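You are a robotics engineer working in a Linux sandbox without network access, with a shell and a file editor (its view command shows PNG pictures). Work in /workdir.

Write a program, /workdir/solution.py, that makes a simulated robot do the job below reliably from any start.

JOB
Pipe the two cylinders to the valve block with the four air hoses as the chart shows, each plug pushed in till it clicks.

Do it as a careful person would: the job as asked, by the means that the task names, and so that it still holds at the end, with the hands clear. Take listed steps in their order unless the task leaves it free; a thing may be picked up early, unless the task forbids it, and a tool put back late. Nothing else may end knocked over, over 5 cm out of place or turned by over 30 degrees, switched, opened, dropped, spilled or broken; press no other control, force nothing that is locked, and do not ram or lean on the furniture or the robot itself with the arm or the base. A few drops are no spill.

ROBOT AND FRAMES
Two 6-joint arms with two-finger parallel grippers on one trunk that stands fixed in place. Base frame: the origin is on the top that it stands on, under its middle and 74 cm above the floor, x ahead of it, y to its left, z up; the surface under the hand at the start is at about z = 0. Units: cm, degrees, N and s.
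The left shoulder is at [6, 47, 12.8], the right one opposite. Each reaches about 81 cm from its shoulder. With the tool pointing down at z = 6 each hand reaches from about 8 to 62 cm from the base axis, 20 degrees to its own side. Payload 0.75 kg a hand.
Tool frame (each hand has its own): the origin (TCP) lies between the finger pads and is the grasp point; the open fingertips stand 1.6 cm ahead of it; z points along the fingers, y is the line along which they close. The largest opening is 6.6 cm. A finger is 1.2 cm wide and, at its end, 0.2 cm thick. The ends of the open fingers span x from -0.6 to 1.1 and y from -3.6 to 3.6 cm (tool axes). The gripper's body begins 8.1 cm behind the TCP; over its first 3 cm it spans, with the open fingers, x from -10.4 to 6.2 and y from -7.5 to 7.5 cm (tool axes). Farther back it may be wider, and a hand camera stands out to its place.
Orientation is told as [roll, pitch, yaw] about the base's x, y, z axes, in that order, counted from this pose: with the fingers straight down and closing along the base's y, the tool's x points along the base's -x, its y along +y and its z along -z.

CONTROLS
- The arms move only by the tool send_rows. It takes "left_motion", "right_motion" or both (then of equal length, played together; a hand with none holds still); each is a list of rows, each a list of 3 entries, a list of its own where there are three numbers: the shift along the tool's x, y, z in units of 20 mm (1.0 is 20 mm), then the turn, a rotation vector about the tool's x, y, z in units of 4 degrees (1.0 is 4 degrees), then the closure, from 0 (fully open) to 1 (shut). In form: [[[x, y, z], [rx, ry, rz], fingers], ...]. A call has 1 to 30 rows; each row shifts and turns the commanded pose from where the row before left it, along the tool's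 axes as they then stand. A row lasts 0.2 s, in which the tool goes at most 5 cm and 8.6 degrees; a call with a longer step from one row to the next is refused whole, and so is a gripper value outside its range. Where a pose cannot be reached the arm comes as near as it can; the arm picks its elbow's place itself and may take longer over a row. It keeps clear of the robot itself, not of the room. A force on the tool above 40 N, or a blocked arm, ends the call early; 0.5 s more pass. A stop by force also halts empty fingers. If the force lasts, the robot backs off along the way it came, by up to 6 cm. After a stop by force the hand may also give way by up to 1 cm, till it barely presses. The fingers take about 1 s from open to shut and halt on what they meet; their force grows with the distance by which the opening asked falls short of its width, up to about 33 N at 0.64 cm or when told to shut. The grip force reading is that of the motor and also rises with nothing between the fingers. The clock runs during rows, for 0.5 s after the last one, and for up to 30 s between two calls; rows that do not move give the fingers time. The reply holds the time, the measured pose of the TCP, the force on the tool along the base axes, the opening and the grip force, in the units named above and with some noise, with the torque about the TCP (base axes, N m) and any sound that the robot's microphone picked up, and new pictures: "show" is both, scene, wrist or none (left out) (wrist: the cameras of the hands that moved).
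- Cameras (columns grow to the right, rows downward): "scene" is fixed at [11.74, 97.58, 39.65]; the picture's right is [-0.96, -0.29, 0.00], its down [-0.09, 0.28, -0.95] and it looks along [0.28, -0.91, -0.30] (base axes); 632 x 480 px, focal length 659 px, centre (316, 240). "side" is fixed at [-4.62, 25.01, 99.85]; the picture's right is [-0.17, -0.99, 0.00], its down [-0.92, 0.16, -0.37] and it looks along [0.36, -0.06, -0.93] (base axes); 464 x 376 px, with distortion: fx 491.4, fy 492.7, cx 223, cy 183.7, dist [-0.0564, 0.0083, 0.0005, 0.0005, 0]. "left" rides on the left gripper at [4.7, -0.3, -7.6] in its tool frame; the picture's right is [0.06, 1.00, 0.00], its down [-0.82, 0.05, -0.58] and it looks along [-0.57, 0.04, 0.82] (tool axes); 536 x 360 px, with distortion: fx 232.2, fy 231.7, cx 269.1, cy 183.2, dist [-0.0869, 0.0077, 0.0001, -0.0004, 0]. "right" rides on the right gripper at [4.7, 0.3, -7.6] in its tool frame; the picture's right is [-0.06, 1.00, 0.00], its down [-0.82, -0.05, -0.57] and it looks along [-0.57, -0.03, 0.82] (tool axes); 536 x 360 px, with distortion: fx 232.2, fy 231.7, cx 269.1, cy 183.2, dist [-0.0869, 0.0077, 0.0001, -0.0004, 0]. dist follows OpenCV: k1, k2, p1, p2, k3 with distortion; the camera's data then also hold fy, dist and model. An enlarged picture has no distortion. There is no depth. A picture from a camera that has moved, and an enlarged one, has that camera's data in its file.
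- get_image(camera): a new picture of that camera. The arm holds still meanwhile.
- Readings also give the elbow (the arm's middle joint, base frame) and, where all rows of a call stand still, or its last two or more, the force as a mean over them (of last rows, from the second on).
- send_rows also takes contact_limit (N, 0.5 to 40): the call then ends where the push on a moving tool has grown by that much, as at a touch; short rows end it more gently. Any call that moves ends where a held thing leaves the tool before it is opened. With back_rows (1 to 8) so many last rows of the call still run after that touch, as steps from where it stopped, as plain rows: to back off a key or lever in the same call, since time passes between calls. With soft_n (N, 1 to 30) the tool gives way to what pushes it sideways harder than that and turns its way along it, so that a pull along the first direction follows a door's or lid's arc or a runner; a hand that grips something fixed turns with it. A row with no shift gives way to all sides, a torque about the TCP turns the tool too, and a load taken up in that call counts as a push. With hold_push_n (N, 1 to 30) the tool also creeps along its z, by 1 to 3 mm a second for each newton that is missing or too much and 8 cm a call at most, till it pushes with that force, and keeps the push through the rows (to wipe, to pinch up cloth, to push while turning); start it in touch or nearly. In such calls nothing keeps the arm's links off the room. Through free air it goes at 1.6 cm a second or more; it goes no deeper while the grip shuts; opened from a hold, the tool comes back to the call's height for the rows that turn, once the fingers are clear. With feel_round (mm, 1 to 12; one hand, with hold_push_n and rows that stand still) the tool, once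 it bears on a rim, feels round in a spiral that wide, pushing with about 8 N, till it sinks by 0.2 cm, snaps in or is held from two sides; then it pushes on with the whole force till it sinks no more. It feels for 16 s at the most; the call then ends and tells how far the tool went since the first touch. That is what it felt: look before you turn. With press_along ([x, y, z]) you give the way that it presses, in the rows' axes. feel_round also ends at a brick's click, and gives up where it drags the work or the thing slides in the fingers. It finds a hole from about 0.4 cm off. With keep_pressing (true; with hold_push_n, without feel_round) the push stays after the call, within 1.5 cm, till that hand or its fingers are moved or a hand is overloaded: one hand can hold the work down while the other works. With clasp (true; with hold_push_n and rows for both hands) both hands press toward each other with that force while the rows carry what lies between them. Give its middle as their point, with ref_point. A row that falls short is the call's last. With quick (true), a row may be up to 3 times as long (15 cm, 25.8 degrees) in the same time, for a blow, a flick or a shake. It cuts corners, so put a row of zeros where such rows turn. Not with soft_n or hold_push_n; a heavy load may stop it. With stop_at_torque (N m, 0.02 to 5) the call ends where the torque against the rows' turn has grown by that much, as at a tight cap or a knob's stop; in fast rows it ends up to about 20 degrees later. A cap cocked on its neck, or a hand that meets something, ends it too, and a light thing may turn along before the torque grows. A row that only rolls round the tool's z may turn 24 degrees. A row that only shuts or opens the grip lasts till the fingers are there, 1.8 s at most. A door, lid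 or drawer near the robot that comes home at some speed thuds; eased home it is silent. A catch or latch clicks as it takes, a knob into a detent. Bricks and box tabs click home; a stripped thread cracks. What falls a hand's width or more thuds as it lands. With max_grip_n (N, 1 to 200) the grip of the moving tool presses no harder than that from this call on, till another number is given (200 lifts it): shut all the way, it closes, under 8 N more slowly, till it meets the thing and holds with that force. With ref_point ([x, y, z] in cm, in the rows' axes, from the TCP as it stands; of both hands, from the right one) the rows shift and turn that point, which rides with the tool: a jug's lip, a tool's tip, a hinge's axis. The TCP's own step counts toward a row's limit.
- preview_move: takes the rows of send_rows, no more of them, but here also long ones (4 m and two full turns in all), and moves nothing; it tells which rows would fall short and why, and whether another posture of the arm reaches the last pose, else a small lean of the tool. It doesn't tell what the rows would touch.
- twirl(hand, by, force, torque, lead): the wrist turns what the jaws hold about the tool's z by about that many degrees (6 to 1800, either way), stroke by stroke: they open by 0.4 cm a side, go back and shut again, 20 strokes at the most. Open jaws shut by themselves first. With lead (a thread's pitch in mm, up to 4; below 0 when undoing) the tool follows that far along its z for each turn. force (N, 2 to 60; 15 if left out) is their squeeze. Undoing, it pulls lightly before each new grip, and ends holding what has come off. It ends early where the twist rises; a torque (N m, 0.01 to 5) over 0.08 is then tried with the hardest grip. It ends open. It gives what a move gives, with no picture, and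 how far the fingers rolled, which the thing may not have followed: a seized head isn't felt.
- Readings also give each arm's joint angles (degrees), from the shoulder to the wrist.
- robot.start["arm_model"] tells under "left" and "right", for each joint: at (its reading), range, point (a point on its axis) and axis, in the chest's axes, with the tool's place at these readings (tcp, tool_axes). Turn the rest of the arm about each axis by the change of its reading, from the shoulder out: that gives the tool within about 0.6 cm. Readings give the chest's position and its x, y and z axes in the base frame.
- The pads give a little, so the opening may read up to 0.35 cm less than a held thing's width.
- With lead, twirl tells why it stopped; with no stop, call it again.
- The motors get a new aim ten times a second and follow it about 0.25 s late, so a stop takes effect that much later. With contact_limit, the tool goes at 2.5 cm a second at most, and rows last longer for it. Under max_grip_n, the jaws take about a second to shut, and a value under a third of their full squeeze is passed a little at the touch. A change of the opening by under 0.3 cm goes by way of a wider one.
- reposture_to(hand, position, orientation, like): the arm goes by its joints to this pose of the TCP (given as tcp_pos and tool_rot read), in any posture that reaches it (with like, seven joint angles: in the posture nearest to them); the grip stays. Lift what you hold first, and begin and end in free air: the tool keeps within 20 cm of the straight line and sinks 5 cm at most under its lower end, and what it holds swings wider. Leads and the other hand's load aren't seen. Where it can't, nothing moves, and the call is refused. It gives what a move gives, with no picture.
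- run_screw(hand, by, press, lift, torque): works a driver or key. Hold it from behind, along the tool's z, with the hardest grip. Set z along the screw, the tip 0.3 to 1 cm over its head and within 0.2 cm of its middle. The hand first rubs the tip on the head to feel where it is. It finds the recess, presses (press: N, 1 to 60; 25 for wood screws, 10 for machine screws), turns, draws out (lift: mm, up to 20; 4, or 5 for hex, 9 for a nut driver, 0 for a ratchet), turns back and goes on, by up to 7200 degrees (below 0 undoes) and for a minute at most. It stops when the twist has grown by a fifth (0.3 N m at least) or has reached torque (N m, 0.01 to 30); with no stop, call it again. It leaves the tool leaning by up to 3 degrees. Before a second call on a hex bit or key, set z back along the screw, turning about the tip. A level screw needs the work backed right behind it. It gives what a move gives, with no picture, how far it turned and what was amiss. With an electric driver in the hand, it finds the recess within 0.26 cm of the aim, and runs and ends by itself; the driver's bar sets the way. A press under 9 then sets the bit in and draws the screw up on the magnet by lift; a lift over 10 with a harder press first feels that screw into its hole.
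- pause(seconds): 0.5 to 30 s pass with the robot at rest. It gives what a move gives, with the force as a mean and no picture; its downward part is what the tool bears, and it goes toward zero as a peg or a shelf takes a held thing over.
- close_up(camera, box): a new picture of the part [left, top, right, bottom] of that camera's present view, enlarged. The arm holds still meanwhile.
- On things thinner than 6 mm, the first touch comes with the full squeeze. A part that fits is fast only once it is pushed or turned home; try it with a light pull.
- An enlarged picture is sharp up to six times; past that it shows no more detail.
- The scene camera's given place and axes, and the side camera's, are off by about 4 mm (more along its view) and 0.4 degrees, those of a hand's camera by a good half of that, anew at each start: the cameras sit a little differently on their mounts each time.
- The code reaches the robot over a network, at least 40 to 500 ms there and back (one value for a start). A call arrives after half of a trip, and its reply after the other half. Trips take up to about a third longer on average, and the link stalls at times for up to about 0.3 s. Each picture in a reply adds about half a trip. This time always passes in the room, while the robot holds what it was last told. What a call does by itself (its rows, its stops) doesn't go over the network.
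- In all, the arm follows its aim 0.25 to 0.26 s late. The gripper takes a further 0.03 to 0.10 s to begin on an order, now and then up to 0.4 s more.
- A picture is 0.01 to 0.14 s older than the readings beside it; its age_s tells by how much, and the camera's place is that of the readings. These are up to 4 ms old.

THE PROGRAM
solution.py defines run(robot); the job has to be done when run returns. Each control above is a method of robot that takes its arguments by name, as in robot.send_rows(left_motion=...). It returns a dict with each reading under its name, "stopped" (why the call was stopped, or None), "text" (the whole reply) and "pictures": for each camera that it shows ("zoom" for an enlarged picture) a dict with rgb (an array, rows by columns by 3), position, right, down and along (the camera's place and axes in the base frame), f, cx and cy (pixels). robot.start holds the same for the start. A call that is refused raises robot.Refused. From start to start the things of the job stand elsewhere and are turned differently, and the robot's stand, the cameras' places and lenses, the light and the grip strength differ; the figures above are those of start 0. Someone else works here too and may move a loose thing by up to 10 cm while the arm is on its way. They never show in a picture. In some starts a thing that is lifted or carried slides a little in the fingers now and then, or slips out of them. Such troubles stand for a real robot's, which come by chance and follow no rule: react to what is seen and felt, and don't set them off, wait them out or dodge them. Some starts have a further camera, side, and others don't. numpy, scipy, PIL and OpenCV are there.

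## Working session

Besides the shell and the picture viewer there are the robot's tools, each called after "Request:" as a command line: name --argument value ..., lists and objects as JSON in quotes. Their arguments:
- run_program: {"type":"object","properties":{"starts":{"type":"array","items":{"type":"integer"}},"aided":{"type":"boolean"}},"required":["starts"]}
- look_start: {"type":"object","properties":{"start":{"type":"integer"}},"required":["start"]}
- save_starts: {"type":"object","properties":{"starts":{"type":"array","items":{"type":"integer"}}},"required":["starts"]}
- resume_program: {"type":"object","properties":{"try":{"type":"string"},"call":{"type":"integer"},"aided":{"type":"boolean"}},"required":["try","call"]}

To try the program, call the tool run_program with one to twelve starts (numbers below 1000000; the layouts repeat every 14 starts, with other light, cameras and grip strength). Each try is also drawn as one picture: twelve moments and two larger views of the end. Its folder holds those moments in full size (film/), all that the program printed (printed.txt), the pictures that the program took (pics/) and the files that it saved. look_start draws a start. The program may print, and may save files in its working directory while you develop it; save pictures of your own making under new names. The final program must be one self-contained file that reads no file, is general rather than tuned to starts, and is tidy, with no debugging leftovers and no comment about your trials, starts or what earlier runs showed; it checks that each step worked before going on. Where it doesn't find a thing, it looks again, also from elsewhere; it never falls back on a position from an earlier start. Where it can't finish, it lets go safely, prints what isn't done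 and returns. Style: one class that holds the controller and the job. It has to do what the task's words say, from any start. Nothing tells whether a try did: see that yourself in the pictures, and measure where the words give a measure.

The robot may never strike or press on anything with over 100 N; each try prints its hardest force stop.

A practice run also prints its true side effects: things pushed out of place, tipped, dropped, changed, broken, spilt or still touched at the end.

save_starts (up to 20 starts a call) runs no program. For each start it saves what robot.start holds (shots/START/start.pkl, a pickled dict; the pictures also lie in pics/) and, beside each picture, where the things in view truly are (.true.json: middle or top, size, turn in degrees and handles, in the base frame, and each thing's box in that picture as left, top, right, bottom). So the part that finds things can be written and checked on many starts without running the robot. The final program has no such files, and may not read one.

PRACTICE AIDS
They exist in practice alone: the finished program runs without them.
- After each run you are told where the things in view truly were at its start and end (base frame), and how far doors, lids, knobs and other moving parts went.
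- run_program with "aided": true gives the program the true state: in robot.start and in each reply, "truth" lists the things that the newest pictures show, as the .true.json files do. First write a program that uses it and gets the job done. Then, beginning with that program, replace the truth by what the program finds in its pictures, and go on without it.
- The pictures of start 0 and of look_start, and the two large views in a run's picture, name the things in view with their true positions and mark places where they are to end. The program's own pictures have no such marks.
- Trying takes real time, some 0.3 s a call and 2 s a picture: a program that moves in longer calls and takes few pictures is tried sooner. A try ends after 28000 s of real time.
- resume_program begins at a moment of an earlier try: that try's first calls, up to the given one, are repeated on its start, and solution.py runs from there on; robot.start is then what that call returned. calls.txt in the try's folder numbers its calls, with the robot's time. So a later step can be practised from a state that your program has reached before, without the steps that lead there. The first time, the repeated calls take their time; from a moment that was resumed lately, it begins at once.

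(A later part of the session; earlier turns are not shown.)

```bash
cd /workdir; cat -n dev/p4_job.py | sed -n 1,260p
```

```text
     1	from p3_arm import *
     2	
     3	
     4	class Job(Arm):
     5	
     6	    # The chart
     7	
     8	    def on_chart(self, spots):
     9	        """Points of the board, given as (to the left, up the board)."""
    10	        place, axes = self.board()
    11	        return place + np.insert(spots, 0, 0, axis=-1) @ axes.T
    12	
    13	    def chart_trials(self, view, spots, around, reach, count):
    14	        """Trial poses of the chart, and for each the pixels at which the spots of the board would show."""
    15	        trials = around + lattice(*np.c_[np.negative(reach), reach], (count, count, count))
    16	        local = np.insert(spots.reshape(-1, 2), 0, 0, axis=-1) @ spin(1, CHART_LEAN).T
    17	        turns = Rotation.from_rotvec(trials * UP, degrees=True).as_matrix()
    18	        points = (trials * (1 - UP))[:, None] + local @ turns.transpose(0, 2, 1)
    19	        return trials, project(view, self.origin + points @ self.plate_axes.T)
    20	
    21	    def sight_dots(self, view):
    22	        """Finds the chart by its eight dots and returns the colour of each port, or None."""
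    23	        inks = np.dstack([cv2.GaussianBlur(tint(view.rgb, colour)[1], (0, 0), view.focal[0] / 130) for colour in COLOURS])
    24	        probes = np.array(list(CHART_DOTS.values()))[:, None] + [[0, 0], [0.9, 0.9], [0.9, -0.9], [-0.9, 0.9], [-0.9, -0.9]]
    25	        best = self.chart
    26	        for reach, count in (((9, 9, 24), 25), ((1, 1, 4), 11)):
    27	            trials, pixels = self.chart_trials(view, probes, best, reach, count)
    28	            seen = sample(inks, pixels).reshape(len(trials), 2, 4, 5, 4)
    29	            dots = seen[..., 0, :] - seen[..., 1:, :].mean(-2)
    30	            winner = dots.max(2).sum((1, 2)).argmax()
    31	            best = trials[winner]
    32	        picks = [linear_sum_assignment(-group) for group in dots[winner]]
    33	        weakest = min(group[pick].min() for group, pick in zip(dots[winner], picks))
    34	        self.note('chart', best, round(weakest, 2))
    35	        if weakest < 0.35:
    36	            return None
    37	        self.chart = best
    38	        return dict(zip(CHART_DOTS, (COLOURS[k] for pick in picks for k in pick[1])))
    39	
    40	    def read_chart(self):
    41	        for pose in self.reachable(CHART_POSES):
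    42	            self.travel(pose)
    43	            colours = self.sight_dots(self.look(self.on_chart(np.array([0.0, 17.0])), 1.4))
    44	            if colours:
    45	                return colours
    46	        raise RuntimeError('the chart could not be read')
    47	
    48	    def trace_chart(self, views):
    49	        """Measures the chart's pose more closely, on the lower border of the bright board."""
    50	        border = np.array([(y, 0.45, 0, 1) for y in range(-20, 21)]
    51	                          + [(side * CHART_HALF_WIDTH, up, -side, 0) for side in (-1, 1) for up in range(1, 11)])
    52	        for reach, gap in (((2, 2, 4), 0.4), ((0.4, 0.4, 0.8), 0.15)):
    53	            probes = np.array([border[:, :2] + border[:, 2:] * gap, border[:, :2] - border[:, 2:] * gap])
    54	            scores = 0
    55	            for view in views:
    56	                trials, pixels = self.chart_trials(view, probes, self.chart, reach, 17)
    57	                light = np.log(cv2.GaussianBlur(view.rgb.mean(-1), (0, 0), 0.8) + 10)
    58	                shown = in_picture(view, pixels) & (sample(covered(view, self.fingers_in(view), 6), pixels) < 0.5)
    59	                inner, outer = np.split(np.where(shown, sample(light, pixels), np.nan), 2, axis=1)
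    60	                scores = scores + np.nansum(np.clip(inner - outer, -0.4, 0.4), axis=1)
    61	            self.chart = trials[scores.argmax()]
    62	        self.note('traced', self.chart, round(scores.max(), 1))
    63	
    64	    def chart_floor(self):
    65	        """The middle of the chart's lower edge, and level axes: backward, to the left and up."""
    66	        place, axes = self.board()
    67	        return place, axes @ spin(1, -CHART_LEAN)
    68	
    69	    def caught_hoses(self):
    70	        """Colour and side of each plug that lies behind the line of the chart's lower edge: its hose may run under it."""
    71	        views = []
    72	        for pose in self.reachable(EDGE_POSES):
    73	            self.travel(pose)
    74	            views.append(self.look())
    75	        self.trace_chart(views)
    76	        place, axes = self.chart_floor()
    77	        caught = set()
    78	        for view in views:
    79	            for colour in COLOURS:
    80	                for score, centre, _ in self.loose_plugs(view, colour):
    81	                    behind, aside, _ = (centre - place) @ axes
    82	                    if score > 0.75 and -0.5 < behind < 12 and abs(aside) < CHART_HALF_WIDTH + 12:
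    83	                        self.note('edge', colour, round(score, 2), behind, aside)
    84	                        caught.add((colour, np.sign(aside)))
    85	        return sorted(caught)
    86	
    87	    def find_catch(self, view, colour, side, cell=0.08):
    88	        """Where a hose goes in under the board toward one side, and where the fingers can take it, both as
    89	        (backward, to the left) from the middle of the lower edge. None if it lies free."""
    90	        place, axes = self.chart_floor()
    91	        back, aside = np.meshgrid(np.arange(-4, -0.05, cell), side * np.arange(-24, 24, cell))
    92	        pixels = project(view, place + np.dstack([back, aside, np.full_like(back, HOSE_RADIUS)]) @ axes.T)
    93	        hose = (sample(tint(view.rgb, colour)[1], pixels) > 0.45) & in_picture(view, pixels)
    94	        hose = ndimage.binary_opening(hose & (sample(covered(view, self.fingers_in(view), 3), pixels) < 0.5))
    95	        self.dbg = sample(view.rgb, pixels), hose
    96	        touching = hose & (back > -0.45)
    97	        if not touching.any():
    98	            return None
    99	        outmost = np.unravel_index(np.where(touching, side * aside, -99).argmax(), hose.shape)
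   100	        labels = ndimage.label(ndimage.binary_dilation(hose, iterations=2))[0]
   101	        hose &= labels == labels[outmost]
   102	        spots = np.c_[back[hose], aside[hose]]
   103	        entry = np.array([0, aside[outmost] - side * HOSE_RADIUS])
   104	        band = spots[abs(spots[:, 0] + 1.2) < 0.2]
   105	        if not len(band) or (side * spots[:, 1]).max() > min(side * entry[1] + 3, CHART_HALF_WIDTH + 0.5):
   106	            return None
   107	        gaps = np.linalg.norm(band - entry, axis=1)
   108	        return entry, band[gaps < gaps.min() + 1.2].mean(0)
   109	
   110	    def peel(self, entry, spot, side, home):
   111	        """One stroke that draws some hose out from under the board. The light chart would follow a plain pull,
   112	        so the hose is wound on the fingers, which bear against the board meanwhile, and unwound again."""
   113	        def pose(tip, heading, tilt=WINDING_TILT):
   114	            axes = home[1] @ turn([sideways, -tilt, 0]) @ spin(2, heading) @ FINGERS_DOWN
   115	            return tip - axes @ FINGER_END, axes
   116	
   117	        def roll(tip, start, end, tilt=WINDING_TILT):
   118	            first, last = np.r_[self.where(FINGER_END)[:2], tip[2], start, tilt], np.r_[tip, end, WINDING_TILT]
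   119	            keys = np.linspace(first, last, int(abs(end - start) / 17) + 2)[1:]
   120	            self.follow([self.inverse(*pose(key[:3], *key[3:])) for key in keys], quick=True, stop_at_torque=0.6)
   121	
   122	        place, axes = self.chart_floor()
   123	        grip = place + axes @ [*spot, 0]
   124	        for sideways in range(0, -31, -5):
   125	            if self.posture(*pose(grip + axes @ [1, side * 3, 5], 0)) is not None:
   126	                break
   127	        heading = heading_of(axes @ [*(spot - entry), 0]) - heading_of(home[1][:, 0])
   128	        tilt = WINDING_TILT - 10 * abs(level(heading)[1])
   129	        heading, sweep = max(((start, 165 - side * self.inverse(*pose(grip, start))[5])
   130	                              for start in (heading, heading + 180)), key=lambda way: way[1] * (way[1] < 330))
   131	        self.note('peel', entry, spot, round(heading), round(sweep), sideways)
   132	        self.closure = 1 - 1.7 / FULL_OPENING
   133	        self.travel(pose(grip - axes[:, 0] * 1.5 + UP * 5, heading, tilt), pose(grip + UP * 1.6, heading, tilt), arches=(0,))
   134	        self.look(self.where(UP * 1.2), 2.2)
   135	        self.set_down(FINGER_END, grip + UP * 0.1)
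   136	        self.closure = 1.0
   137	        self.nudge(FINGER_END, -UP * 0.25)
   138	        self.grip(0)
   139	        self.look(self.where(UP * 1.2), 2.2)
   140	        if self.opening() > 0.1:
   141	            self.relax()
   142	            aside, wound = entry[1] + side * sweep * 0.005, heading + side * sweep
   143	            roll(home[0] + home[1] @ [-0.8, aside - side * 0.5, 0.25], heading, wound, tilt)
   144	            self.look(self.where(UP * 1.2), 2.2)
   145	            roll(home[0] + home[1] @ [-3.2, aside, 0.5], wound, wound - side * (140 + (side * wound - 140) % 180))
   146	            self.look(self.where(UP * 1.2), 2.2)
   147	        self.grip(2)
   148	        self.shift(UP * 6 - axes[:, 0])
   149	
   150	    def free_hose(self, colour, side):
   151	        home = self.chart_floor()
   152	        aside = side * 10
   153	        for _ in range(5):
   154	            self.closure = 0.0
   155	            self.travel(next(self.reachable((self.chart[0] - back, aside + left, 21, yaw, tilt)
   156	                                            for back, left, yaw, tilt in CATCH_POSES)))
   157	            view = self.look()
   158	            for _ in range(2):
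   159	                self.trace_chart([view])
   160	            catch = self.find_catch(view, colour, side)
   161	            if catch is None:
   162	                return
   163	            aside = catch[0][1]
   164	            self.peel(*catch, side, home)
   165	
   166	    # Taking a plug
   167	
   168	    def fingers_in(self, view):
   169	        return view.tool[0] + finger_points(self.opening()) @ view.tool[1].T
   170	
   171	    def loose_plugs(self, view, colour):
   172	        corners = self.on_chart(lattice((-CHART_HALF_WIDTH, CHART_HALF_WIDTH), (0.6, CHART_LENGTH), (0, 0), (9, 9, 1))[:, :2])
   173	        ports = [self.port(name) + box_corners([-0.9, 0.9, -0.9, 0.9, -0.5, 2.8 * (name in self.seated)]) for name in PORTS]
   174	        hidden = np.maximum(covered(view, [corners, *ports]), covered(view, self.fingers_in(view), 3))
   175	        fittings = covered(view, [self.origin + box_corners(box) @ self.plate_axes.T for box in FITTINGS])
   176	        self.dbg = hidden
   177	        return find_lying_plugs(view, colour, hidden, fittings)
   178	
   179	    def plan_grasp(self, centre, along, least_opening=2.0):
   180	        """The easiest way to take a lying plug, or None. The jaws may stand skew; they turn the plug as they shut."""
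   181	        best = None
   182	        for skew in (0, 12, -12, 22, -22, 32, -32, 42, -42):
   183	            opening = least_opening + abs(skew) * 0.04
   184	            aim = spin(2, skew) @ along
   185	            for angle in (GRIP_ANGLE, 65, 55):
   186	                for lean in (0, 8, -8, 16, -16):
   187	                    cost = abs(angle - GRIP_ANGLE) * 0.15 + lean ** 2 * 0.012 + abs(skew) * 0.1
   188	                    axes = turn(aim, lean) @ grip_axes(aim, np.cross(aim, UP), angle)
   189	                    place = centre - along * 0.15 - axes[:, 2] * GRIP_AHEAD
   190	                    if best and cost > best.cost or any(self.posture(place + UP * z, axes) is None for z in (0, 7)):
   191	                        continue
   192	                    body, fingers = self.room(place, axes, opening)
   193	                    cost += 3 * max(0, 1.4 - body) + 3 * max(0, 0.6 - fingers)
   194	                    if body > 0.5 and fingers > -0.1 and (best is None or cost < best.cost):
   195	                        best = SimpleNamespace(cost=cost, place=place, axes=axes, opening=opening, skew=skew, angle=angle)
   196	        return best
   197	
   198	    def rise(self):
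   199	        place, axes = self.pose()
   200	        for height in (TRAVEL_HEIGHT, 14, 11):
   201	            goal = np.r_[place[:2], height]
   202	            if place[2] < height - 1 and self.posture(goal, axes) is not None:
   203	                return [(goal, axes)]
   204	        return []
   205	
   206	    def measure_lying(self, colour, centre, along, doubt):
   207	        """Measures a plug from close by, and how much of other hoses lies beside its barrel, ahead of it and behind."""
   208	        view = self.look(centre, 3)
   209	        hulls = [cv2.convexHull(project(view, finger[:12]).astype(np.float32)) for finger in self.fingers_in(view)]
   210	        fit = fit_lying_plug(view, colour, centre, along, doubt, hulls)
   211	        if fit.support < 0.18:
   212	            self.note('lying', None, view=view, fits=[fit])
   213	            return None
   214	        fit.along = unit(fit.along * (1 - UP))
   215	        axes = frame_of(fit.along, np.cross(UP, fit.along))
   216	        free = 1 - covered(view, [*self.fingers_in(view), fit.centre + turned(BARREL) @ axes.T], 3)
   217	        inks = {other: tint(view.rgb, other)[1] * free for other in COLOURS[1:]}
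   218	
   219	        def clutter(lengthwise, across, colours):
   220	            spots = fit.centre + lattice(lengthwise, across, (-0.35, -0.35), (9, 25, 1)) @ axes.T
   221	            seen = np.max([sample(inks[other], project(view, spots.reshape(25, 9, 3))) for other in colours], 0)
   222	            return (seen > 0.5).mean() * np.ptp(across)
   223	
   224	        others = [other for other in inks if other != colour]
   225	        fit.beside = clutter((-0.9, 0.9), (-1.4, 1.4), others)
   226	        fit.ahead, fit.behind = clutter((2.3, 3.3), (-0.7, 0.7), others), clutter((-3.3, -2.3), (-0.7, 0.7), others)
   227	        self.note('lying', fit.centre, fit.along, round(fit.support, 2), 'clutter', np.array([fit.beside, fit.ahead, fit.behind]), view=view, fits=[fit])
   228	        return fit
   229	
   230	    def part_hoses(self, plug, ahead):
   231	        """Sets the nearly shut fingers down at one end of a plug and opens them, to sweep other hoses aside."""
   232	        grasp = self.plan_grasp(plug.centre + plug.along * (3.2 if ahead else -2.9), plug.along, 3.6)
   233	        if grasp is None or grasp.skew:
   234	            return
   235	        between = UP * GRIP_AHEAD
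   236	        aim = grasp.place + grasp.axes @ between
   237	        self.closure = 1 - 0.7 / FULL_OPENING
   238	        self.line(grasp.place + UP * 2.2, grasp.axes, step=1.0)
   239	        self.set_down(between, aim)
   240	        self.grip(4.4)
   241	        self.shift(UP * 4)
   242	
   243	    def set_down(self, point, aim):
   244	        self.creep(point, aim + UP * 1.0, 0.4, within=0.15, tries=2)
   245	        for height in (0.6, 0, -0.05):
   246	            self.nudge(point, aim + UP * height - self.where(point))
   247	        self.note('down', self.where(point) - aim)
   248	
   249	    def close_in(self, colour, centre, along):
   250	        """Brings the open hand over a plug and measures it from there. It may have been moved meanwhile."""
   251	        ends = [True, False]
   252	        for _ in range(6):
   253	            grasp = self.plan_grasp(centre, along)
   254	            if grasp is None:
   255	                return None
   256	            self.closure = 0.0
   257	            self.travel(*self.rise() * int(np.linalg.norm(self.pose()[0] - centre) > 12), (grasp.place + UP * 7, grasp.axes))
   258	            seen = [(score - 0.03 * np.linalg.norm(at - centre), at, way)
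   259	                    for score, at, way in self.loose_plugs(self.look(), colour)]
   260	            score, at, way = max(seen, key=lambda plug: plug[0], default=(0, centre, along))
```

```bash
cd /workdir; cat -n dev/p4_job.py | sed -n 260,490p
```

```text
   260	            score, at, way = max(seen, key=lambda plug: plug[0], default=(0, centre, along))
   261	            self.note('near', round(score, 2), at, way)
   262	            if score < 0.55:
   263	                return None
   264	            if np.linalg.norm(at - centre) < 2 and angle_between(way, along) < 25:
   265	                plug = self.measure_lying(colour, at, way, 0.6)
   266	                if plug is None or plug.beside < 0.08 or not ends:
   267	                    return plug
   268	                self.part_hoses(plug, ends.pop(-1 if plug.ahead > plug.behind + 0.05 else 0))
   269	            centre, along = at, way
   270	        return None
   271	
   272	    def check_hold(self, colour, view=None):
   273	        """Measures the plug between the fingers."""
   274	        if not 0.95 < self.opening() < 1.4:
   275	            raise RuntimeError('the plug is not between the fingers')
   276	        view = self.in_hand(view or self.look(self.where(HELD_CENTRE), 2.5))
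   277	        fit = fit_held_plug(view, colour, *((self.held.centre, self.held.along) if self.held else (HELD_CENTRE, HELD_ALONG)))
   278	        fit.tip = fit.centre + fit.along * PLUG_HALF
   279	        self.note('held', fit.centre - HELD_CENTRE, round(angle_between(fit.along, UP), 1), round(fit.along[1] * 57, 1), round(fit.support, 2), view=view, fits=[fit])
   280	        if fit.support < 0.15:
   281	            raise RuntimeError('the plug is not seen between the fingers')
   282	        if not 38 < angle_between(fit.along, UP) < 85 or np.linalg.norm(fit.centre - HELD_CENTRE - HELD_ALONG * 0.25) > 0.8:
   283	            raise RuntimeError('the plug has slipped in the fingers')
   284	        self.held = fit
   285	
   286	    def take(self, colour, plug):
   287	        grasp = self.plan_grasp(plug.centre, plug.along)
   288	        if grasp is None:
   289	            raise RuntimeError('the plug is out of reach')
   290	        self.note('grasp', round(grasp.cost, 1), grasp.skew, grasp.angle)
   291	        self.closure = 1 - grasp.opening / FULL_OPENING
   292	        self.line(grasp.place + UP * 2.2, grasp.axes, step=1.0)
   293	        closer = self.measure_lying(colour, plug.centre, plug.along, 0.3)
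   294	        centre = closer.centre if closer and closer.support > 0.6 * plug.support else plug.centre
   295	        self.set_down(UP * GRIP_AHEAD, np.r_[centre[:2], max(centre[2], 0.4)] - plug.along * 0.15)
   296	        self.grip(0)
   297	        self.shift(UP * 7)
   298	        self.check_hold(colour)
   299	
   300	    def fetch(self, colour):
   301	        """Looks for a loose plug of a colour from one place after another and takes it. Of two, the left one."""
   302	        mistaken = []
   303	        for pose in self.reachable(SURVEY_POSES):
   304	            self.closure = 0.0
   305	            self.travel(*self.rise(), pose)
   306	            choice = []
   307	            for score, centre, along in self.loose_plugs(self.look(), colour)[:4]:
   308	                grasp = self.plan_grasp(centre, along)
   309	                self.note('plug', round(score, 2), (centre - self.origin) @ self.plate_axes, round(heading_of(along)), grasp and round(grasp.cost, 1))
   310	                if grasp and score > 0.7 and all(np.linalg.norm(centre - other) > 1 for other in mistaken):
   311	                    choice.append((min(score, 1.05) + 0.003 * centre[1] - 0.02 * grasp.cost, centre, along))
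   312	            if choice:
   313	                _, centre, along = max(choice, key=lambda plug: plug[0])
   314	                plug = self.close_in(colour, centre, along)
   315	                if plug:
   316	                    return self.take(colour, plug)
   317	                mistaken.append(centre)
   318	        raise RuntimeError(f'no loose {colour} plug was found within reach')
   319	
   320	    def first_reachable(self, poses):
   321	        for pose in poses:
   322	            if self.posture(*pose) is not None and min(self.room(*pose, 3)) > 1:
   323	                return [pose]
   324	        return []
   325	
   326	    def swing_tail(self, name):
   327	        """Poses that let the hose hang and then trail, so that its free end comes to lie where the hand can take it."""
   328	        axes = self.pose()[1]
   329	        x, y, z, heading = {'1': (10, 31, 42, 68), 'LIFT DOWN': (16, 26, 37, 52)}.get(name, (16, 26, 37, 44))
   330	        trail = np.array(PORTS[name]) + level(heading)[:2] * 16
   331	        poses = self.first_reachable((self.on_plate(13 + dx, 30, 20), axes) for dx in (0, 3, 6))
   332	        for spot in ((x - 3, y + 2, z, -20, 18), (x, y, z, 45, 22), (*trail, 22, 40, 22)):
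   333	            poses += self.first_reachable(self.over_plate(*np.add(spot, (dx, 0, 0, 0, tilt)))
   334	                                          for dx in (0, 2, 4, 7) for tilt in (0, 8, 16))
   335	        return poses
   336	
   337	    # Plugging in
   338	
   339	    def entry_axes(self, heading):
   340	        return grip_axes(-UP, np.cross(UP, level(heading))) @ grip_axes(self.held.along, np.eye(3)[1]).T
   341	
   342	    def plan_entry(self, name):
   343	        """The heading of the hand for pushing the held plug straight down into a port."""
   344	        best = None
   345	        wanted = -100 if name.startswith('LID') else -25
   346	        for heading in range(-120, 46, 5):
   347	            axes = self.entry_axes(heading)
   348	            place = self.port(name) + UP * 1.2 - axes @ self.held.centre
   349	            back = place - axes[:, 2] * 4
   350	            postures = [self.posture(spot, axes) for spot in (place, back, back + UP * 9, place + UP * 10)]
   351	            if any(q is None for q in postures):
   352	                continue
   353	            body, fingers = self.room(place, axes, 2.4)
   354	            cost = (abs(heading - wanted) * 0.02 + 2 * max(0, 2.5 - body) + 3 * max(0, 0.6 - fingers)
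   355	                    + max(0, 1.5 - self.room(back, axes, 2.4)[0]) + 0.1 * max(0, 35 - postures[0][4]))
   356	            if body > 0.3 and fingers > 0 and (best is None or cost < best[0]):
   357	                best = cost, heading
   358	        self.note('entry', name, best)
   359	        if best is None:
   360	            raise RuntimeError('the plug sits too awkwardly in the fingers')
   361	        return best[1]
   362	
   363	    def hover(self, top, heading, height):
   364	        axes = self.entry_axes(heading)
   365	        return top + UP * height - axes @ self.held.tip, axes
   366	
   367	    def sight_port(self, name, top, doubt):
   368	        """Measures the held plug and the port under it in one picture and returns the port's middle."""
   369	        view = self.look((self.where(self.held.centre - self.held.along) + top) / 2, 2.2)
   370	        self.check_hold(self.wanted[name], view)
   371	        fit = fit_port(view, top, doubt, self.held.hulls)
   372	        self.note('port', fit.centre - self.port(name), round(fit.support, 2), 'tip', self.where(self.held.tip) - fit.centre, 'tilt', self.pose()[1] @ self.held.along * 57, view=view, fits=[self.held, fit])
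   373	        return fit.centre if fit.support > 0.3 else top
   374	
   375	    def enter(self, top):
   376	        """Lowers the pin into the port, feeling round for it if need be. Tells whether it is in."""
   377	        tip = self.held.tip
   378	        for step in (0.45 + (self.where(tip) - top)[2], 0.25, 0.25, 0.25):
   379	            self.follow([self.joints() + self.dip(tip)[1] * step])
   380	            self.note('sunk', self.where(tip) - top)
   381	            if (top - self.where(tip))[2] > 0.3 or self.force()[2] > 5.5:
   382	                break
   383	        if (top - self.where(tip))[2] < 0.3:
   384	            self.call('send_rows', left_motion=[[[0, 0, 0], [0, 0, 0], 1]] * 5, hold_push_n=7, feel_round=3,
   385	                      press_along=(self.reading()[1].T @ -UP).tolist())
   386	            self.lag = np.zeros(6)
   387	            self.note('FELT', self.where(tip) - top)
   388	        miss = self.where(tip) - top
   389	        return miss[2] < -0.3 and np.hypot(*miss[:2]) < 0.6
   390	
   391	    def press(self, top, clicks):
   392	        """Presses the plug straight down till it clicks. The joints are soft: each is led by as much as its share
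   393	        of the load bends it, and only the shoulder moves on."""
   394	        tip, start, shoulder = self.held.tip, self.joints(), np.eye(6)[1]
   395	        poses = [self.forward(start + change) for change in np.eye(6) / 10]
   396	        levers = np.array([(self.where(tip) - place - axes @ tip)[2] for place, axes in poses]) / np.radians(10)
   397	        for push in (8, 12, 15, 18, 20, 22):
   398	            if self.clicks > clicks or (top - self.where(tip))[2] > 1.3:
   399	                break
   400	            self.lead((start - self.joints()) * (1 - shoulder) + JOINT_PLAY * shoulder + push * levers / JOINT_STIFFNESS)
   401	            self.note('push', push, self.where(tip) - top, self.joints() - start)
   402	
   403	    def insert(self, name, via):
   404	        heading = self.plan_entry(name)
   405	        top = self.port(name)
   406	        place, axes = self.hover(top, heading, 9)
   407	        self.travel(*via, (place - level(heading) * 2, axes))
   408	        self.check_hold(self.wanted[name])
   409	        heading = self.plan_entry(name)
   410	        self.line(*self.hover(top, heading, 1.8), step=2.0)
   411	        clicks = self.clicks
   412	        for _ in range(3):
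   413	            top = self.sight_port(name, top, 0.6)
   414	            if angle_between(self.pose()[1] @ self.held.along, -UP) > 3:
   415	                self.line(*self.hover(top, self.plan_entry(name), 1.2), step=1.0)
   416	            self.creep(self.held.tip, top, 0.7, within=0.2, tries=3)
   417	            top = self.sight_port(name, top, 0.3)
   418	            self.creep(self.held.tip, top, 0.35)
   419	            self.note('aim', self.where(self.held.tip) - top)
   420	            if self.enter(top):
   421	                self.press(top, clicks)
   422	            self.note('RESULT', name, self.clicks > clicks, self.where(self.held.tip) - top, self.lag)
   423	            self.relax()
   424	            if self.clicks > clicks:
   425	                break
   426	            self.sight_port(name, top, 0.3)
   427	            for _ in range(3):
   428	                self.nudge(self.held.tip, UP * np.clip((top - self.where(self.held.tip))[2] + 1.4, 0, 1.2))
   429	        else:
   430	            raise RuntimeError(f'the plug did not click into {name}')
   431	        self.look(self.where(self.held.tip), 2.2)
   432	        self.seated[name] = self.wanted[name]
   433	        self.held = None
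   434	        self.grip(2.4)
   435	        self.shift(-self.pose()[1][:, 2] * 4, step=1.5)
   436	        self.look(top + UP, 2)
   437	        self.shift(UP * 9)
   438	
   439	    # The job
   440	
   441	    def let_go(self, name):
   442	        """Lays down what the hand may hold, where it can be taken again, and leaves the hand open in free air."""
   443	        self.held = None
   444	        self.relax()
   445	        if self.closure == 1 and self.opening() > 0.3:
   446	            other = [port for port, colour in self.seated.items() if colour == self.wanted[name]]
   447	            y = min(PORTS[other[0]][1] + 20, 30) if other else 26
   448	            axes = self.plate_axes @ grip_axes(level(80), np.cross(level(80), UP))
   449	            poses = [pose for z in (TRAVEL_HEIGHT, 2.2)
   450	                     for pose in self.first_reachable((self.on_plate(x, y, z), axes) for x in (16, 18, 14))]
   451	            self.travel(*self.rise(), *poses)
   452	        self.grip(3)
   453	        self.shift(UP * 6)
   454	
   455	    def connect(self, name):
   456	        colour = self.wanted[name]
   457	        self.fetch(colour)
   458	        self.insert(name, self.rise() if colour in self.seated.values() else self.swing_tail(name))
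   459	
   460	    def prepare(self):
   461	        type(self)(self.robot, 'right').line(*RIGHT_REST)
   462	        self.find_plate((np.array([x, y, 30.0]), FINGERS_DOWN)
   463	                        for x, y in ((22, 17), (28, 17), (17, 20), (24, 27), (26, 7), (34, 17)))
   464	        self.wanted = self.read_chart()
   465	        for colour, side in self.caught_hoses():
   466	            self.free_hose(colour, side)
   467	
   468	    def run(self):
   469	        self.prepare()
   470	        for name in ORDER:
   471	            for _ in range(3):
   472	                try:
   473	                    self.connect(name)
   474	                    break
   475	                except RuntimeError as trouble:
   476	                    self.note('TROUBLE', trouble)
   477	                    self.let_go(name)
   478	        self.closure = 0.0
   479	        for spot in ((-1, 8, 26, 0, -5), (-10, 6, 24, -20, 30), (8, 0, 24, 0, -15)):
   480	            for pose in self.first_reachable([self.over_plate(*spot)]):
   481	                self.travel(pose)
   482	                self.look()
   483	        print('DONE', self.seated, self.pops)
```

Request:
run_program --starts '[0]' --aided true

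```text
start 0: the program ran to its end; ended at 229 s after 117 calls; force stops 0; side effects: none; picture: runs/027_start0/film.png
truly, at the start (base frame, cm): blue air hose middle [42.6, 6.4, 0.3]; blue hose plug middle [43.2, 27.4, 0.6], turned 179.0 degrees; blue hose plug middle [42.2, -14.5, 0.6], turned 0.0 degrees; yellow air hose middle [38.0, 21.1, 0.3]; yellow hose plug middle [39.2, 42.0, 0.6], turned -4.0 degrees; yellow hose plug middle [36.8, 0.2, 0.6], turned 177.0 degrees; red air hose middle [48.9, 21.5, 0.4]; red hose plug middle [51.7, 42.2, 0.7], turned -12.0 degrees; red hose plug middle [46.3, 0.8, 0.6], turned 175.0 degrees; black air hose middle [41.3, 12.7, 0.5]; black hose plug middle [40.7, 33.6, 0.6], turned -180.0 degrees; black hose plug middle [45.4, -7.7, 0.6], turned 19.0 degrees; air line chart middle [58.2, 15.1, 13.3], turned -90.0 degrees; plug-in relay middle [31.8, -22.8, 2.0], turned -90.0 degrees; red fuse middle [25.8, -22.8, 1.9], turned -90.0 degrees; terminal plug middle [19.8, -26.0, 1.7], turned -90.0 degrees
truly, at the end (base frame, cm): blue air hose middle [41.5, 6.4, 0.3]; blue hose plug middle [40.0, 27.2, 0.7], turned -6.0 degrees; blue hose plug middle [46.5, -13.9, 0.7], turned -160.0 degrees; yellow air hose middle [37.9, 21.1, 0.3]; yellow hose plug middle [39.2, 42.0, 0.6], turned -4.0 degrees; yellow hose plug middle [36.8, 0.2, 0.6], turned 177.0 degrees; red air hose middle [43.8, 25.9, 0.8]; red hose plug middle [50.7, 41.9, 0.7], turned 162.0 degrees; red hose plug middle [41.6, 11.5, 0.7], turned -144.0 degrees; black air hose middle [40.2, 12.5, 0.4]; black hose plug middle [40.2, 33.3, 0.7], turned 171.0 degrees; black hose plug middle [45.4, -7.6, 0.7], turned 21.0 degrees; power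 converter middle [25.8, -37.2, 1.8], turned -90.0 degrees; plug-in relay middle [31.8, -37.2, 2.0], turned -90.0 degrees; logic card middle [25.8, -32.4, 2.3], turned -90.0 degrees; terminal plug middle [19.8, -34.0, 1.7], turned -90.0 degrees
  9.04  1.64] F [-5.8, 2.6, 3.3] w 0.28   
89 peel<free_hose 170.7 [22.07  9.03  1.65] F [-6.4, 3.0, 3.7] w 0.28   
90 PIC peel<free_hose ('blue', array([17.3, 12.2,  0.7]), 90) [([57.1, 17.0, 13.3], -89.0)] 
91 lead<relax 172.3 [22.16  8.99  1.64] F [-0.3, 1.1, 1.7] w 0.27   
92 roll<peel 176.9 [23.86  8.07  2.13] F [-5.0, 2.1, 5.0] w 0.22   
93 PIC peel<free_hose ('blue', array([17.3, 12.2,  0.7]), 90) [([58.2, 17.0, 13.3], -86.0)] 
94 roll<peel 181.9 [21.13  8.92  1.66] F [4.4, -2.3, -1.0] w 0.22   
95 PIC peel<free_hose ('blue', array([17.3, 12.2,  0.7]), 90) [([58.3, 16.5, 13.3], -85.0)] 
96 peel<free_hose 183.6 [20.94  8.81  1.59] F [2.9, -1.4, -0.9] w 2.01   
97 peel<free_hose 185.1 [19.67  8.81  7.31] F [-1.3, -0.5, -3.3] w 2.01   
98 free_hose<prepare 191.9 [17.77  7.06 21.08] F [-5.1, 2.9, -2.3] w 6.61   
99 PIC free_hose<prepare ('blue', array([17.3, 12.2,  0.7]), 90) [([58.3, 16.5, 13.3], -85.0)] 
    > traced [25.1   0.55  5.  ] 10.1
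    > traced [25.1   0.55  5.  ] 10.1
    > peel [0.   8.18] [-1.21  7.96] -165 281 0
    > leg 1.5 [  34.   21.  102.  -14.   43. -121.]
100 peel<free_hose 200.3 [22.49  8.31  3.19] F [-4.4, 2.2, 0.1] w 1.74   
101 PIC peel<free_hose ('blue', array([17.3, 12.2,  0.7]), 90) [([58.3, 16.5, 13.3], -85.0)] 
102 creep<set_down 201.8 [22.64  8.31  2.91] F [-3.6, 2.0, 1.8] w 1.74   
103 set_down<peel 202.9 [22.66  8.31  2.18] F [-3.7, 3.0, 0.1] w 1.74   
104 set_down<peel 203.9 [22.64  8.32  1.62] F [-4.8, 2.4, 2.2] w 1.74   
105 set_down<peel 205.0 [22.67  8.31  1.62] F [-3.4, 2.1, 1.3] w 1.74   
    > down [0.05 0.   0.02]
106 peel<free_hose 206.0 [22.77  8.27  1.59] F [-6.0, 3.6, 3.5] w 0.25   
107 peel<free_hose 207.0 [22.79  8.26  1.6 ] F [-5.2, 3.7, 2.8] w 0.25   
108 PIC peel<free_hose ('blue', array([17.3, 12.2,  0.7]), 90) [([58.2, 16.6, 13.3], -85.0)] 
109 lead<relax 208.6 [22.8   8.26  1.6 ] F [-0.9, 0.7, 1.7] w 0.25   
110 roll<peel 212.9 [23.72  8.83  2.09] F [1.2, -1.9, 2.9] w 0.18   
111 PIC peel<free_hose ('blue', array([17.3, 12.2,  0.7]), 90) [([58.3, 17.1, 13.3], -84.0)] 
112 roll<peel 217.9 [21.32  9.91  1.64] F [4.4, -2.3, -0.2] w 0.18   
113 PIC peel<free_hose ('blue', array([16.8, 12.3,  0.7]), 90) [([58.1, 16.1, 13.3], -84.0)] 
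114 peel<free_hose 219.8 [21.18  9.84  1.62] F [3.2, -2.5, -0.9] w 1.98   
115 peel<free_hose 221.4 [19.94  9.71  7.37] F [0.0, 0.2, -2.3] w 1.98   
116 run<go 228.2 [13.01 10.05 27.1 ] F [-3.8, 2.4, -3.7] w 6.57   
117 PIC run<go ('blue', array([16.7, 12.2,  0.7]), 90)
```

```bash
cd /workdir; cut -c1-200 runs/027_start0/printed.txt | grep -v "creep\|set_down" | head -150; cat dev/strip.py dev/tag.py
```

```text
1 prepare<run 3.4 [  1.99 -55.12  24.95] F [2.7, 0.5, 1.8] w 6.6 R  
2 find_plate<prepare 6.0 [-1.04  1.96 29.7 ] F [-2.0, 4.2, -3.4] w 6.62   
3 PIC find_plate<prepare ('yellow', array([ 13.5, -14.8,   0.6]), 90)  
    > ports 7 0.06 [ 0.07  0.06 -2.24 -0.51  0.02  0.   -0.    0.02 -0.   -0.01 -0.   23.52 15.22  1.26]
4 find_plate<prepare 8.9 [ 3.01  8.72 20.21] F [0.3, -1.8, 1.2] w 6.62   
5 PIC find_plate<prepare ('black', array([17.4, 18.6,  0.6]), 90)  
    > ports 5 0.08 [-0.05  0.14 -2.88 -0.6  -0.46  0.06  0.09  0.05  0.02 -0.04 -0.01 23.91 15.52  0.91]
6 find_plate<prepare 11.7 [ 2.91 -5.83 19.77] F [-3.0, 6.5, -2.3] w 6.62   
7 PIC find_plate<prepare ('yellow', array([ 13.5, -14.8,   0.6]), 90)  
    > ports 6 0.14 [ 0.03  0.05 -3.07 -0.61 -0.34  0.13  0.09  0.03  0.05  0.   -0.01 23.99 15.51  1.02]
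8 find_plate<prepare 14.8 [ 3.1   1.16 19.93] F [2.6, -3.1, 1.1] w 6.62   
9 PIC find_plate<prepare ('yellow', array([ 13.5, -14.8,   0.6]), 90)  
    > ports 5 0.13 [ 0.17  0.03 -3.   -0.91 -0.45  0.07  0.21 -0.05 -0.11  0.05 -0.02 24.07 15.49  0.91]
10 find_plate<prepare 18.3 [ 5.    3.93 21.74] F [-3.5, 2.0, -2.3] w 6.62   
11 PIC find_plate<prepare ('blue', array([19.9, 12.4,  0.6]), 90)  
    > ports 5 0.14 [ 0.14  0.08 -2.92 -0.97 -0.4   0.07  0.22 -0.05 -0.17 -0.01 -0.02 24.06 15.5   0.92]
12 find_plate<prepare 22.4 [-5.06  9.2  23.13] F [0.8, -3.2, 2.1] w 6.62   
13 PIC find_plate<prepare ('black', array([17.4, 18.6,  0.6]), 90)  
    > ports 5 0.15 [ 0.01  0.28 -2.82 -1.1  -0.38  0.11  0.18 -0.06 -0.21 -0.03 -0.02 23.96 15.47  0.94]
14 find_plate<prepare 24.8 [-12.14   9.95  28.66] F [0.6, 2.9, -2.7] w 6.62   
15 PIC find_plate<prepare ('black', array([17.4, 18.6,  0.6]), 90)  
    > calibrated 6 0.17 [-0.    0.29 -2.82 -1.11 -0.43  0.11  0.19 -0.05 -0.21 -0.02 -0.07 23.96 15.47  0.94]
16 read_chart<prepare 28.1 [ 2.    3.12 25.14] F [-0.1, -0.2, 1.8] w 6.62   
17 PIC read_chart<prepare ('blue', array([19.9, 12.4,  0.6]), 90)  
    > chart [25.  0.  0.] 0.82
18 caught_hoses<prepare 32.6 [10.18 -5.19 24.06] F [-3.4, 5.2, -3.4] w 6.62   
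19 PIC caught_hoses<prepare ('yellow', array([ 13.5, -14.8,   0.6]), 90)  
20 caught_hoses<prepare 36.1 [14.93 24.02 26.73] F [0.5, -0.9, -3.0] w 6.62   
21 PIC caught_hoses<prepare ('yellow', array([15.9, 27. ,  0.6]), 90)  
    > traced [25.   -0.05  0.1 ] 30.1
    > edge red 1.18 3.33628930151035 27.255295826729924
22 free_hose<prepare 42.5 [18.89  9.99 20.93] F [-4.5, 2.8, -1.5] w 6.62   
23 PIC free_hose<prepare ('blue', array([19.9, 12.4,  0.6]), 90)  
    > traced [25.05 -0.1   0.1 ] 13.9
    > traced [25.05 -0.1   0.1 ] 13.9
    > peel [0.   5.22] [-1.12  2.25] -111 222 0
    > leg 0.7 [ 38.  31.  84.  -8.  57. -68.]
24 peel<free_hose 48.7 [23.92  2.18  3.26] F [-4.9, 3.3, 0.5] w 1.65   
25 PIC peel<free_hose ('blue', array([19.9, 12.4,  0.6]), 90)  
    > down [-0.06  0.12  0.04]
31 peel<free_hose 56.0 [23.69  1.94  1.62] F [-5.6, 4.7, 6.3] w 0.29   
32 peel<free_hose 57.1 [23.71  1.92  1.63] F [-5.1, 3.9, 4.5] w 0.29   
33 PIC peel<free_hose ('blue', array([19.9, 12.4,  0.6]), 90)  
34 lead<relax 58.7 [23.78  1.87  1.63] F [-0.4, 1.4, 1.9] w 0.29   
35 roll<peel 62.3 [23.71  5.59  1.92] F [3.1, -3.6, 0.6] w 0.25   
36 PIC peel<free_hose ('blue', array([19.9, 12.4,  0.6]), 90) [([57.8, 15.3, 13.3], -90.0)] 
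37 roll<peel 67.3 [21.12  6.55  1.7 ] F [3.9, -2.5, 0.4] w 0.25   
38 PIC peel<free_hose ('blue', array([19.8, 12.4,  0.7]), 90) [([58.0, 14.7, 13.3], -89.0)] 
39 peel<free_hose 69.0 [20.98  6.53  1.57] F [4.2, -2.9, -0.4] w 1.97   
40 peel<free_hose 70.5 [19.84  6.53  7.35] F [0.6, -0.4, -3.6] w 1.97   
41 free_hose<prepare 77.5 [19.02  5.2  21.16] F [-3.8, 2.7, -1.6] w 6.58   
42 PIC free_hose<prepare ('blue', array([19.8, 12.4,  0.7]), 90) [([58.0, 14.7, 13.3], -89.0)] 
    > traced [24.75 -0.6   1.2 ] 15.5
    > traced [24.75 -0.6   1.2 ] 15.5
    > peel [0.   6.18] [-1.2   6.76] 155 319 0
    > leg 1.2 [  35.   24.   97.  -13.   47. -160.]
43 peel<free_hose 86.1 [21.09  5.96  7.41] F [0.6, -0.8, 2.1] w 1.74   
44 peel<free_hose 87.5 [22.7   6.26  3.12] F [-3.9, 2.9, 1.0] w 1.74   
45 PIC peel<free_hose ('blue', array([19.8, 12.4,  0.7]), 90) [([58.0, 14.7, 13.3], -89.0)] 
    > down [ 0.01 -0.04  0.05]
50 peel<free_hose 93.9 [22.75  5.8   1.63] F [-7.0, 3.5, 6.2] w 0.3   
51 peel<free_hose 94.9 [22.76  5.8   1.62] F [-7.6, 2.9, 6.1] w 0.3   
52 PIC peel<free_hose ('blue', array([19.8, 12.4,  0.7]), 90) [([57.9, 14.6, 13.3], -89.0)] 
53 lead<relax 96.4 [22.76  5.81  1.63] F [-3.9, 2.2, 0.9] w 0.28   
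54 roll<peel 101.5 [23.57  6.82  2.05] F [1.5, -4.1, 2.5] w 0.21   
55 PIC peel<free_hose ('blue', array([19.8, 12.4,  0.7]), 90) [([57.6, 16.0, 13.3], -89.0)] 
56 roll<peel 106.5 [21.36  8.14  1.65] F [4.4, -3.8, -1.5] w 0.24   
57 PIC peel<free_hose ('blue', array([17.8, 12.3,  0.7]), 90) [([56.8, 15.8, 13.3], -88.0)] 
58 peel<free_hose 108.2 [21.26  8.11  1.68] F [2.2, -1.4, -1.0] w 2.03   
59 peel<free_hose 109.7 [20.08  8.08  7.48] F [0.0, 0.5, -2.8] w 2.03   
60 free_hose<prepare 116.5 [18.75  6.16 21.17] F [-4.2, 2.2, -2.1] w 6.55   
61 PIC free_hose<prepare ('blue', array([17.3, 12.2,  0.7]), 90) [([56.8, 15.8, 13.3], -88.0)] 
    > traced [23.6   0.35  2.1 ] 16.6
    > traced [23.6   0.35  2.1 ] 16.6
    > peel [0.   7.38] [-1.2   7.48] 177 297 0
    > leg 1.6 [  36.   20.  105.  -18.   41. -134.]
62 peel<free_hose 125.1 [21.21  7.69  4.31] F [-1.8, 1.2, 1.3] w 1.72   
63 peel<free_hose 126.1 [21.49  7.66  3.42] F [-2.1, 1.4, 1.2] w 1.72   
64 PIC peel<free_hose ('blue', array([17.3, 12.2,  0.7]), 90) [([56.8, 15.8, 13.3], -88.0)] 
    > down [-0.03 -0.02  0.02]
69 peel<free_hose 131.9 [21.45  7.35  1.57] F [-6.6, 4.0, 7.0] w 0.29   
70 peel<free_hose 132.9 [21.46  7.35  1.57] F [-6.4, 4.3, 6.7] w 0.26   
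71 PIC peel<free_hose ('blue', array([17.3, 12.2,  0.7]), 90) [([56.8, 15.2, 13.3], -87.0)] 
72 lead<relax 134.5 [21.46  7.33  1.6 ] F [-1.9, 1.2, 3.5] w 0.25   
73 roll<peel 138.9 [23.38  7.89  1.87] F [-4.3, 2.2, 2.9] w 0.23   
74 PIC peel<free_hose ('blue', array([17.3, 12.2,  0.7]), 90) [([58.2, 16.8, 13.3], -91.0)] 
75 roll<peel 143.9 [21.43  9.43  1.73] F [5.3, -3.0, -0.6] w 0.19   
76 PIC peel<free_hose ('blue', array([17.3, 12.2,  0.7]), 90) [([56.9, 16.8, 13.3], -89.0)] 
77 peel<free_hose 145.7 [21.37  9.35  1.72] F [3.8, -2.4, -1.0] w 2.02   
78 peel<free_hose 147.2 [20.22  9.32  7.42] F [-0.1, 1.3, -2.7] w 2.02   
79 free_hose<prepare 154.0 [17.59  7.39 21.12] F [-2.4, 2.5, -2.4] w 6.56   
80 PIC free_hose<prepare ('blue', array([17.3, 12.2,  0.7]), 90) [([56.9, 16.8, 13.3], -89.0)] 
    > traced [23.75  1.55  1.  ] 14.7
    > traced [23.75  1.55  1.  ] 14.7
    > peel [0.   7.06] [-1.2   7.52] 160 316 0
    > leg 1.3 [  33.   20.  104.  -14.   43. -157.]
81 peel<free_hose 162.6 [20.31  9.    6.84] F [0.6, -0.4, 2.7] w 1.71   
82 peel<free_hose 163.8 [21.65  9.15  3.37] F [-4.6, 2.2, 0.5] w 1.71   
83 PIC peel<free_hose ('blue', array([17.3, 12.2,  0.7]), 90) [([56.9, 16.8, 13.3], -89.0)] 
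    > down [ 0.1  -0.01  0.07]
88 peel<free_hose 169.6 [22.05  9.04  1.64] F [-5.8, 2.6, 3.3] w 0.28   
89 peel<free_hose 170.7 [22.07  9.03  1.65] F [-6.4, 3.0, 3.7] w 0.28   
90 PIC peel<free_hose ('blue', array([17.3, 12.2,  0.7]), 90) [([57.1, 17.0, 13.3], -89.0)] 
91 lead<relax 172.3 [22.16  8.99  1.64] F [-0.3, 1.1, 1.7] w 0.27   
92 roll<peel 176.9 [23.86  8.07  2.13] F [-5.0, 2.1, 5.0] w 0.22   
93 PIC peel<free_hose ('blue', array([17.3, 12.2,  0.7]), 90) [([58.2, 17.0, 13.3], -86.0)] 
94 roll<peel 181.9 [21.13  8.92  1.66] F [4.4, -2.3, -1.0] w 0.22   
95 PIC peel<free_hose ('blue', array([17.3, 12.2,  0.7]), 90) [([58.3, 16.5, 13.3], -85.0)] 
96 peel<free_hose 183.6 [20.94  8.81  1.59] F [2.9, -1.4, -0.9] w 2.01   
97 peel<free_hose 185.1 [19.67  8.81  7.31] F [-1.3, -0.5, -3.3] w 2.01   
98 free_hose<prepare 191.9 [17.77  7.06 21.08] F [-5.1, 2.9, -2.3] w 6.61   
99 PIC free_hose<prepare ('blue', array([17.3, 12.2,  0.7]), 90) [([58.3, 16.5, 13.3], -85.0)] 
    > traced [25.1   0.55  5.  ] 10.1
    > traced [25.1   0.55  5.  ] 10.1
    > peel [0.   8.18] [-1.21  7.96] -165 281 0
    > leg 1.5 [  34.   21.  102.  -14.   43. -121.]
100 peel<free_hose 200.3 [22.49  8.31  3.19] F [-4.4, 2.2, 0.1] w 1.74   
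101 PIC peel<free_hose ('blue', array([17.3, 12.2,  0.7]), 90) [([58.3, 16.5, 13.3], -85.0)] 
    > down [0.05 0.   0.02]
106 peel<free_hose 206.0 [22.77  8.27  1.59] F [-6.0, 3.6, 3.5] w 0.25   
107 peel<free_hose 207.0 [22.79  8.26  1.6 ] F [-5.2, 3.7, 2.8] w 0.25   
108 PIC peel<free_hose ('blue', array([17.3, 12.2,  0.7]), 90) [([58.2, 16.6, 13.3], -85.0)] 
109 lead<relax 208.6 [22.8   8.26  1.6 ] F [-0.9, 0.7, 1.7] w 0.25   
110 roll<peel 212.9 [23.72  8.83  2.09] F [1.2, -1.9, 2.9] w 0.18   
111 PIC peel<free_hose ('blue', array([17.3, 12.2,  0.7]), 90) [([58.3, 17.1, 13.3], -84.0)] 
112 roll<peel 217.9 [21.32  9.91  1.64] F [4.4, -2.3, -0.2] w 0.18   
113 PIC peel<free_hose ('blue', array([16.8, 12.3,  0.7]), 90) [([58.1, 16.1, 13.3], -84.0)] 
114 peel<free_hose 219.8 [21.18  9.84  1.62] F [3.2, -2.5, -0.9] w 1.98   
115 peel<free_hose 221.4 [19.94  9.71  7.37] F [0.0, 0.2, -2.3] w 1.98   
116 run<go 228.2 [13.01 10.05 27.1 ] F [-3.8, 2.4, -3.7] w 6.57   
117 PIC run<go ('blue', array([16.7, 12.2,  0.7]), 90)  
from off2 import *
def strip(run,idx,tr=True):
    a,L=restore(run);ims=[]
    for i in idx:
        v=at(a,L,i);a.chart=L[i-1]['chart']
        if tr:
            for _ in range(3): a.trace_chart([v])
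        p,R=a.board();R=R@spin(1,-CHART_LEAN)
        X_,Y=np.meshgrid(np.arange(5,-9,-.05),np.arange(32,-30,-.05),indexing='ij')
        P=p+np.stack([X_,Y,np.full_like(Y,.35)],-1)@R.T
        im=np.clip((np.maximum(sample(v.rgb,project(v,P)),0)/255)**.7*255,0,255).astype(np.uint8)
        for y in range(-20,21,2): cv2.line(im,(int((32-y)*20),90 if y%10 else 70),(int((32-y)*20),100),(0,255,0),1)
        cv2.putText(im,f'{run} {i} {a.chart}',(3,15),0,.5,(255,0,255),2);ims.append(im)
    return ims
if __name__=='__main__':
    mont(strip(sys.argv[1],list(map(int,sys.argv[2:]))),1,'/workdir/v/a.png')
import sys,re
from lib import *
def pics(run,pat,cam=None):
    L=pickle.load(open(sorted(glob.glob(f'/workdir/runs/{run}*'))[0]+'/log.pkl','rb'))
    for i,o in enumerate(L):
        if re.search(pat,o['tag']):
            for k,p in o.get('pictures',{}).items():
                if cam is None or k in cam: yield i+1,o,k,p
if __name__=='__main__':
    ims=[];a=sys.argv
    lo,hi=(map(int,a[5].split(':')) if len(a)>5 else (0,9999))
    for i,o,k,p in pics(a[1],a[2],a[3].split(',')):
        if not lo<=i<=hi: continue
        im=p['rgb'].copy()
        if k=='scene': im=im[:400,100:520].copy()
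        cv2.putText(im,f"{i} {o['tag']}",(3,15),0,.55,(255,0,255),2);ims.append(im)
    mont(ims[:16],int(a[4]),'/workdir/v/a.png');print(len(ims))
```

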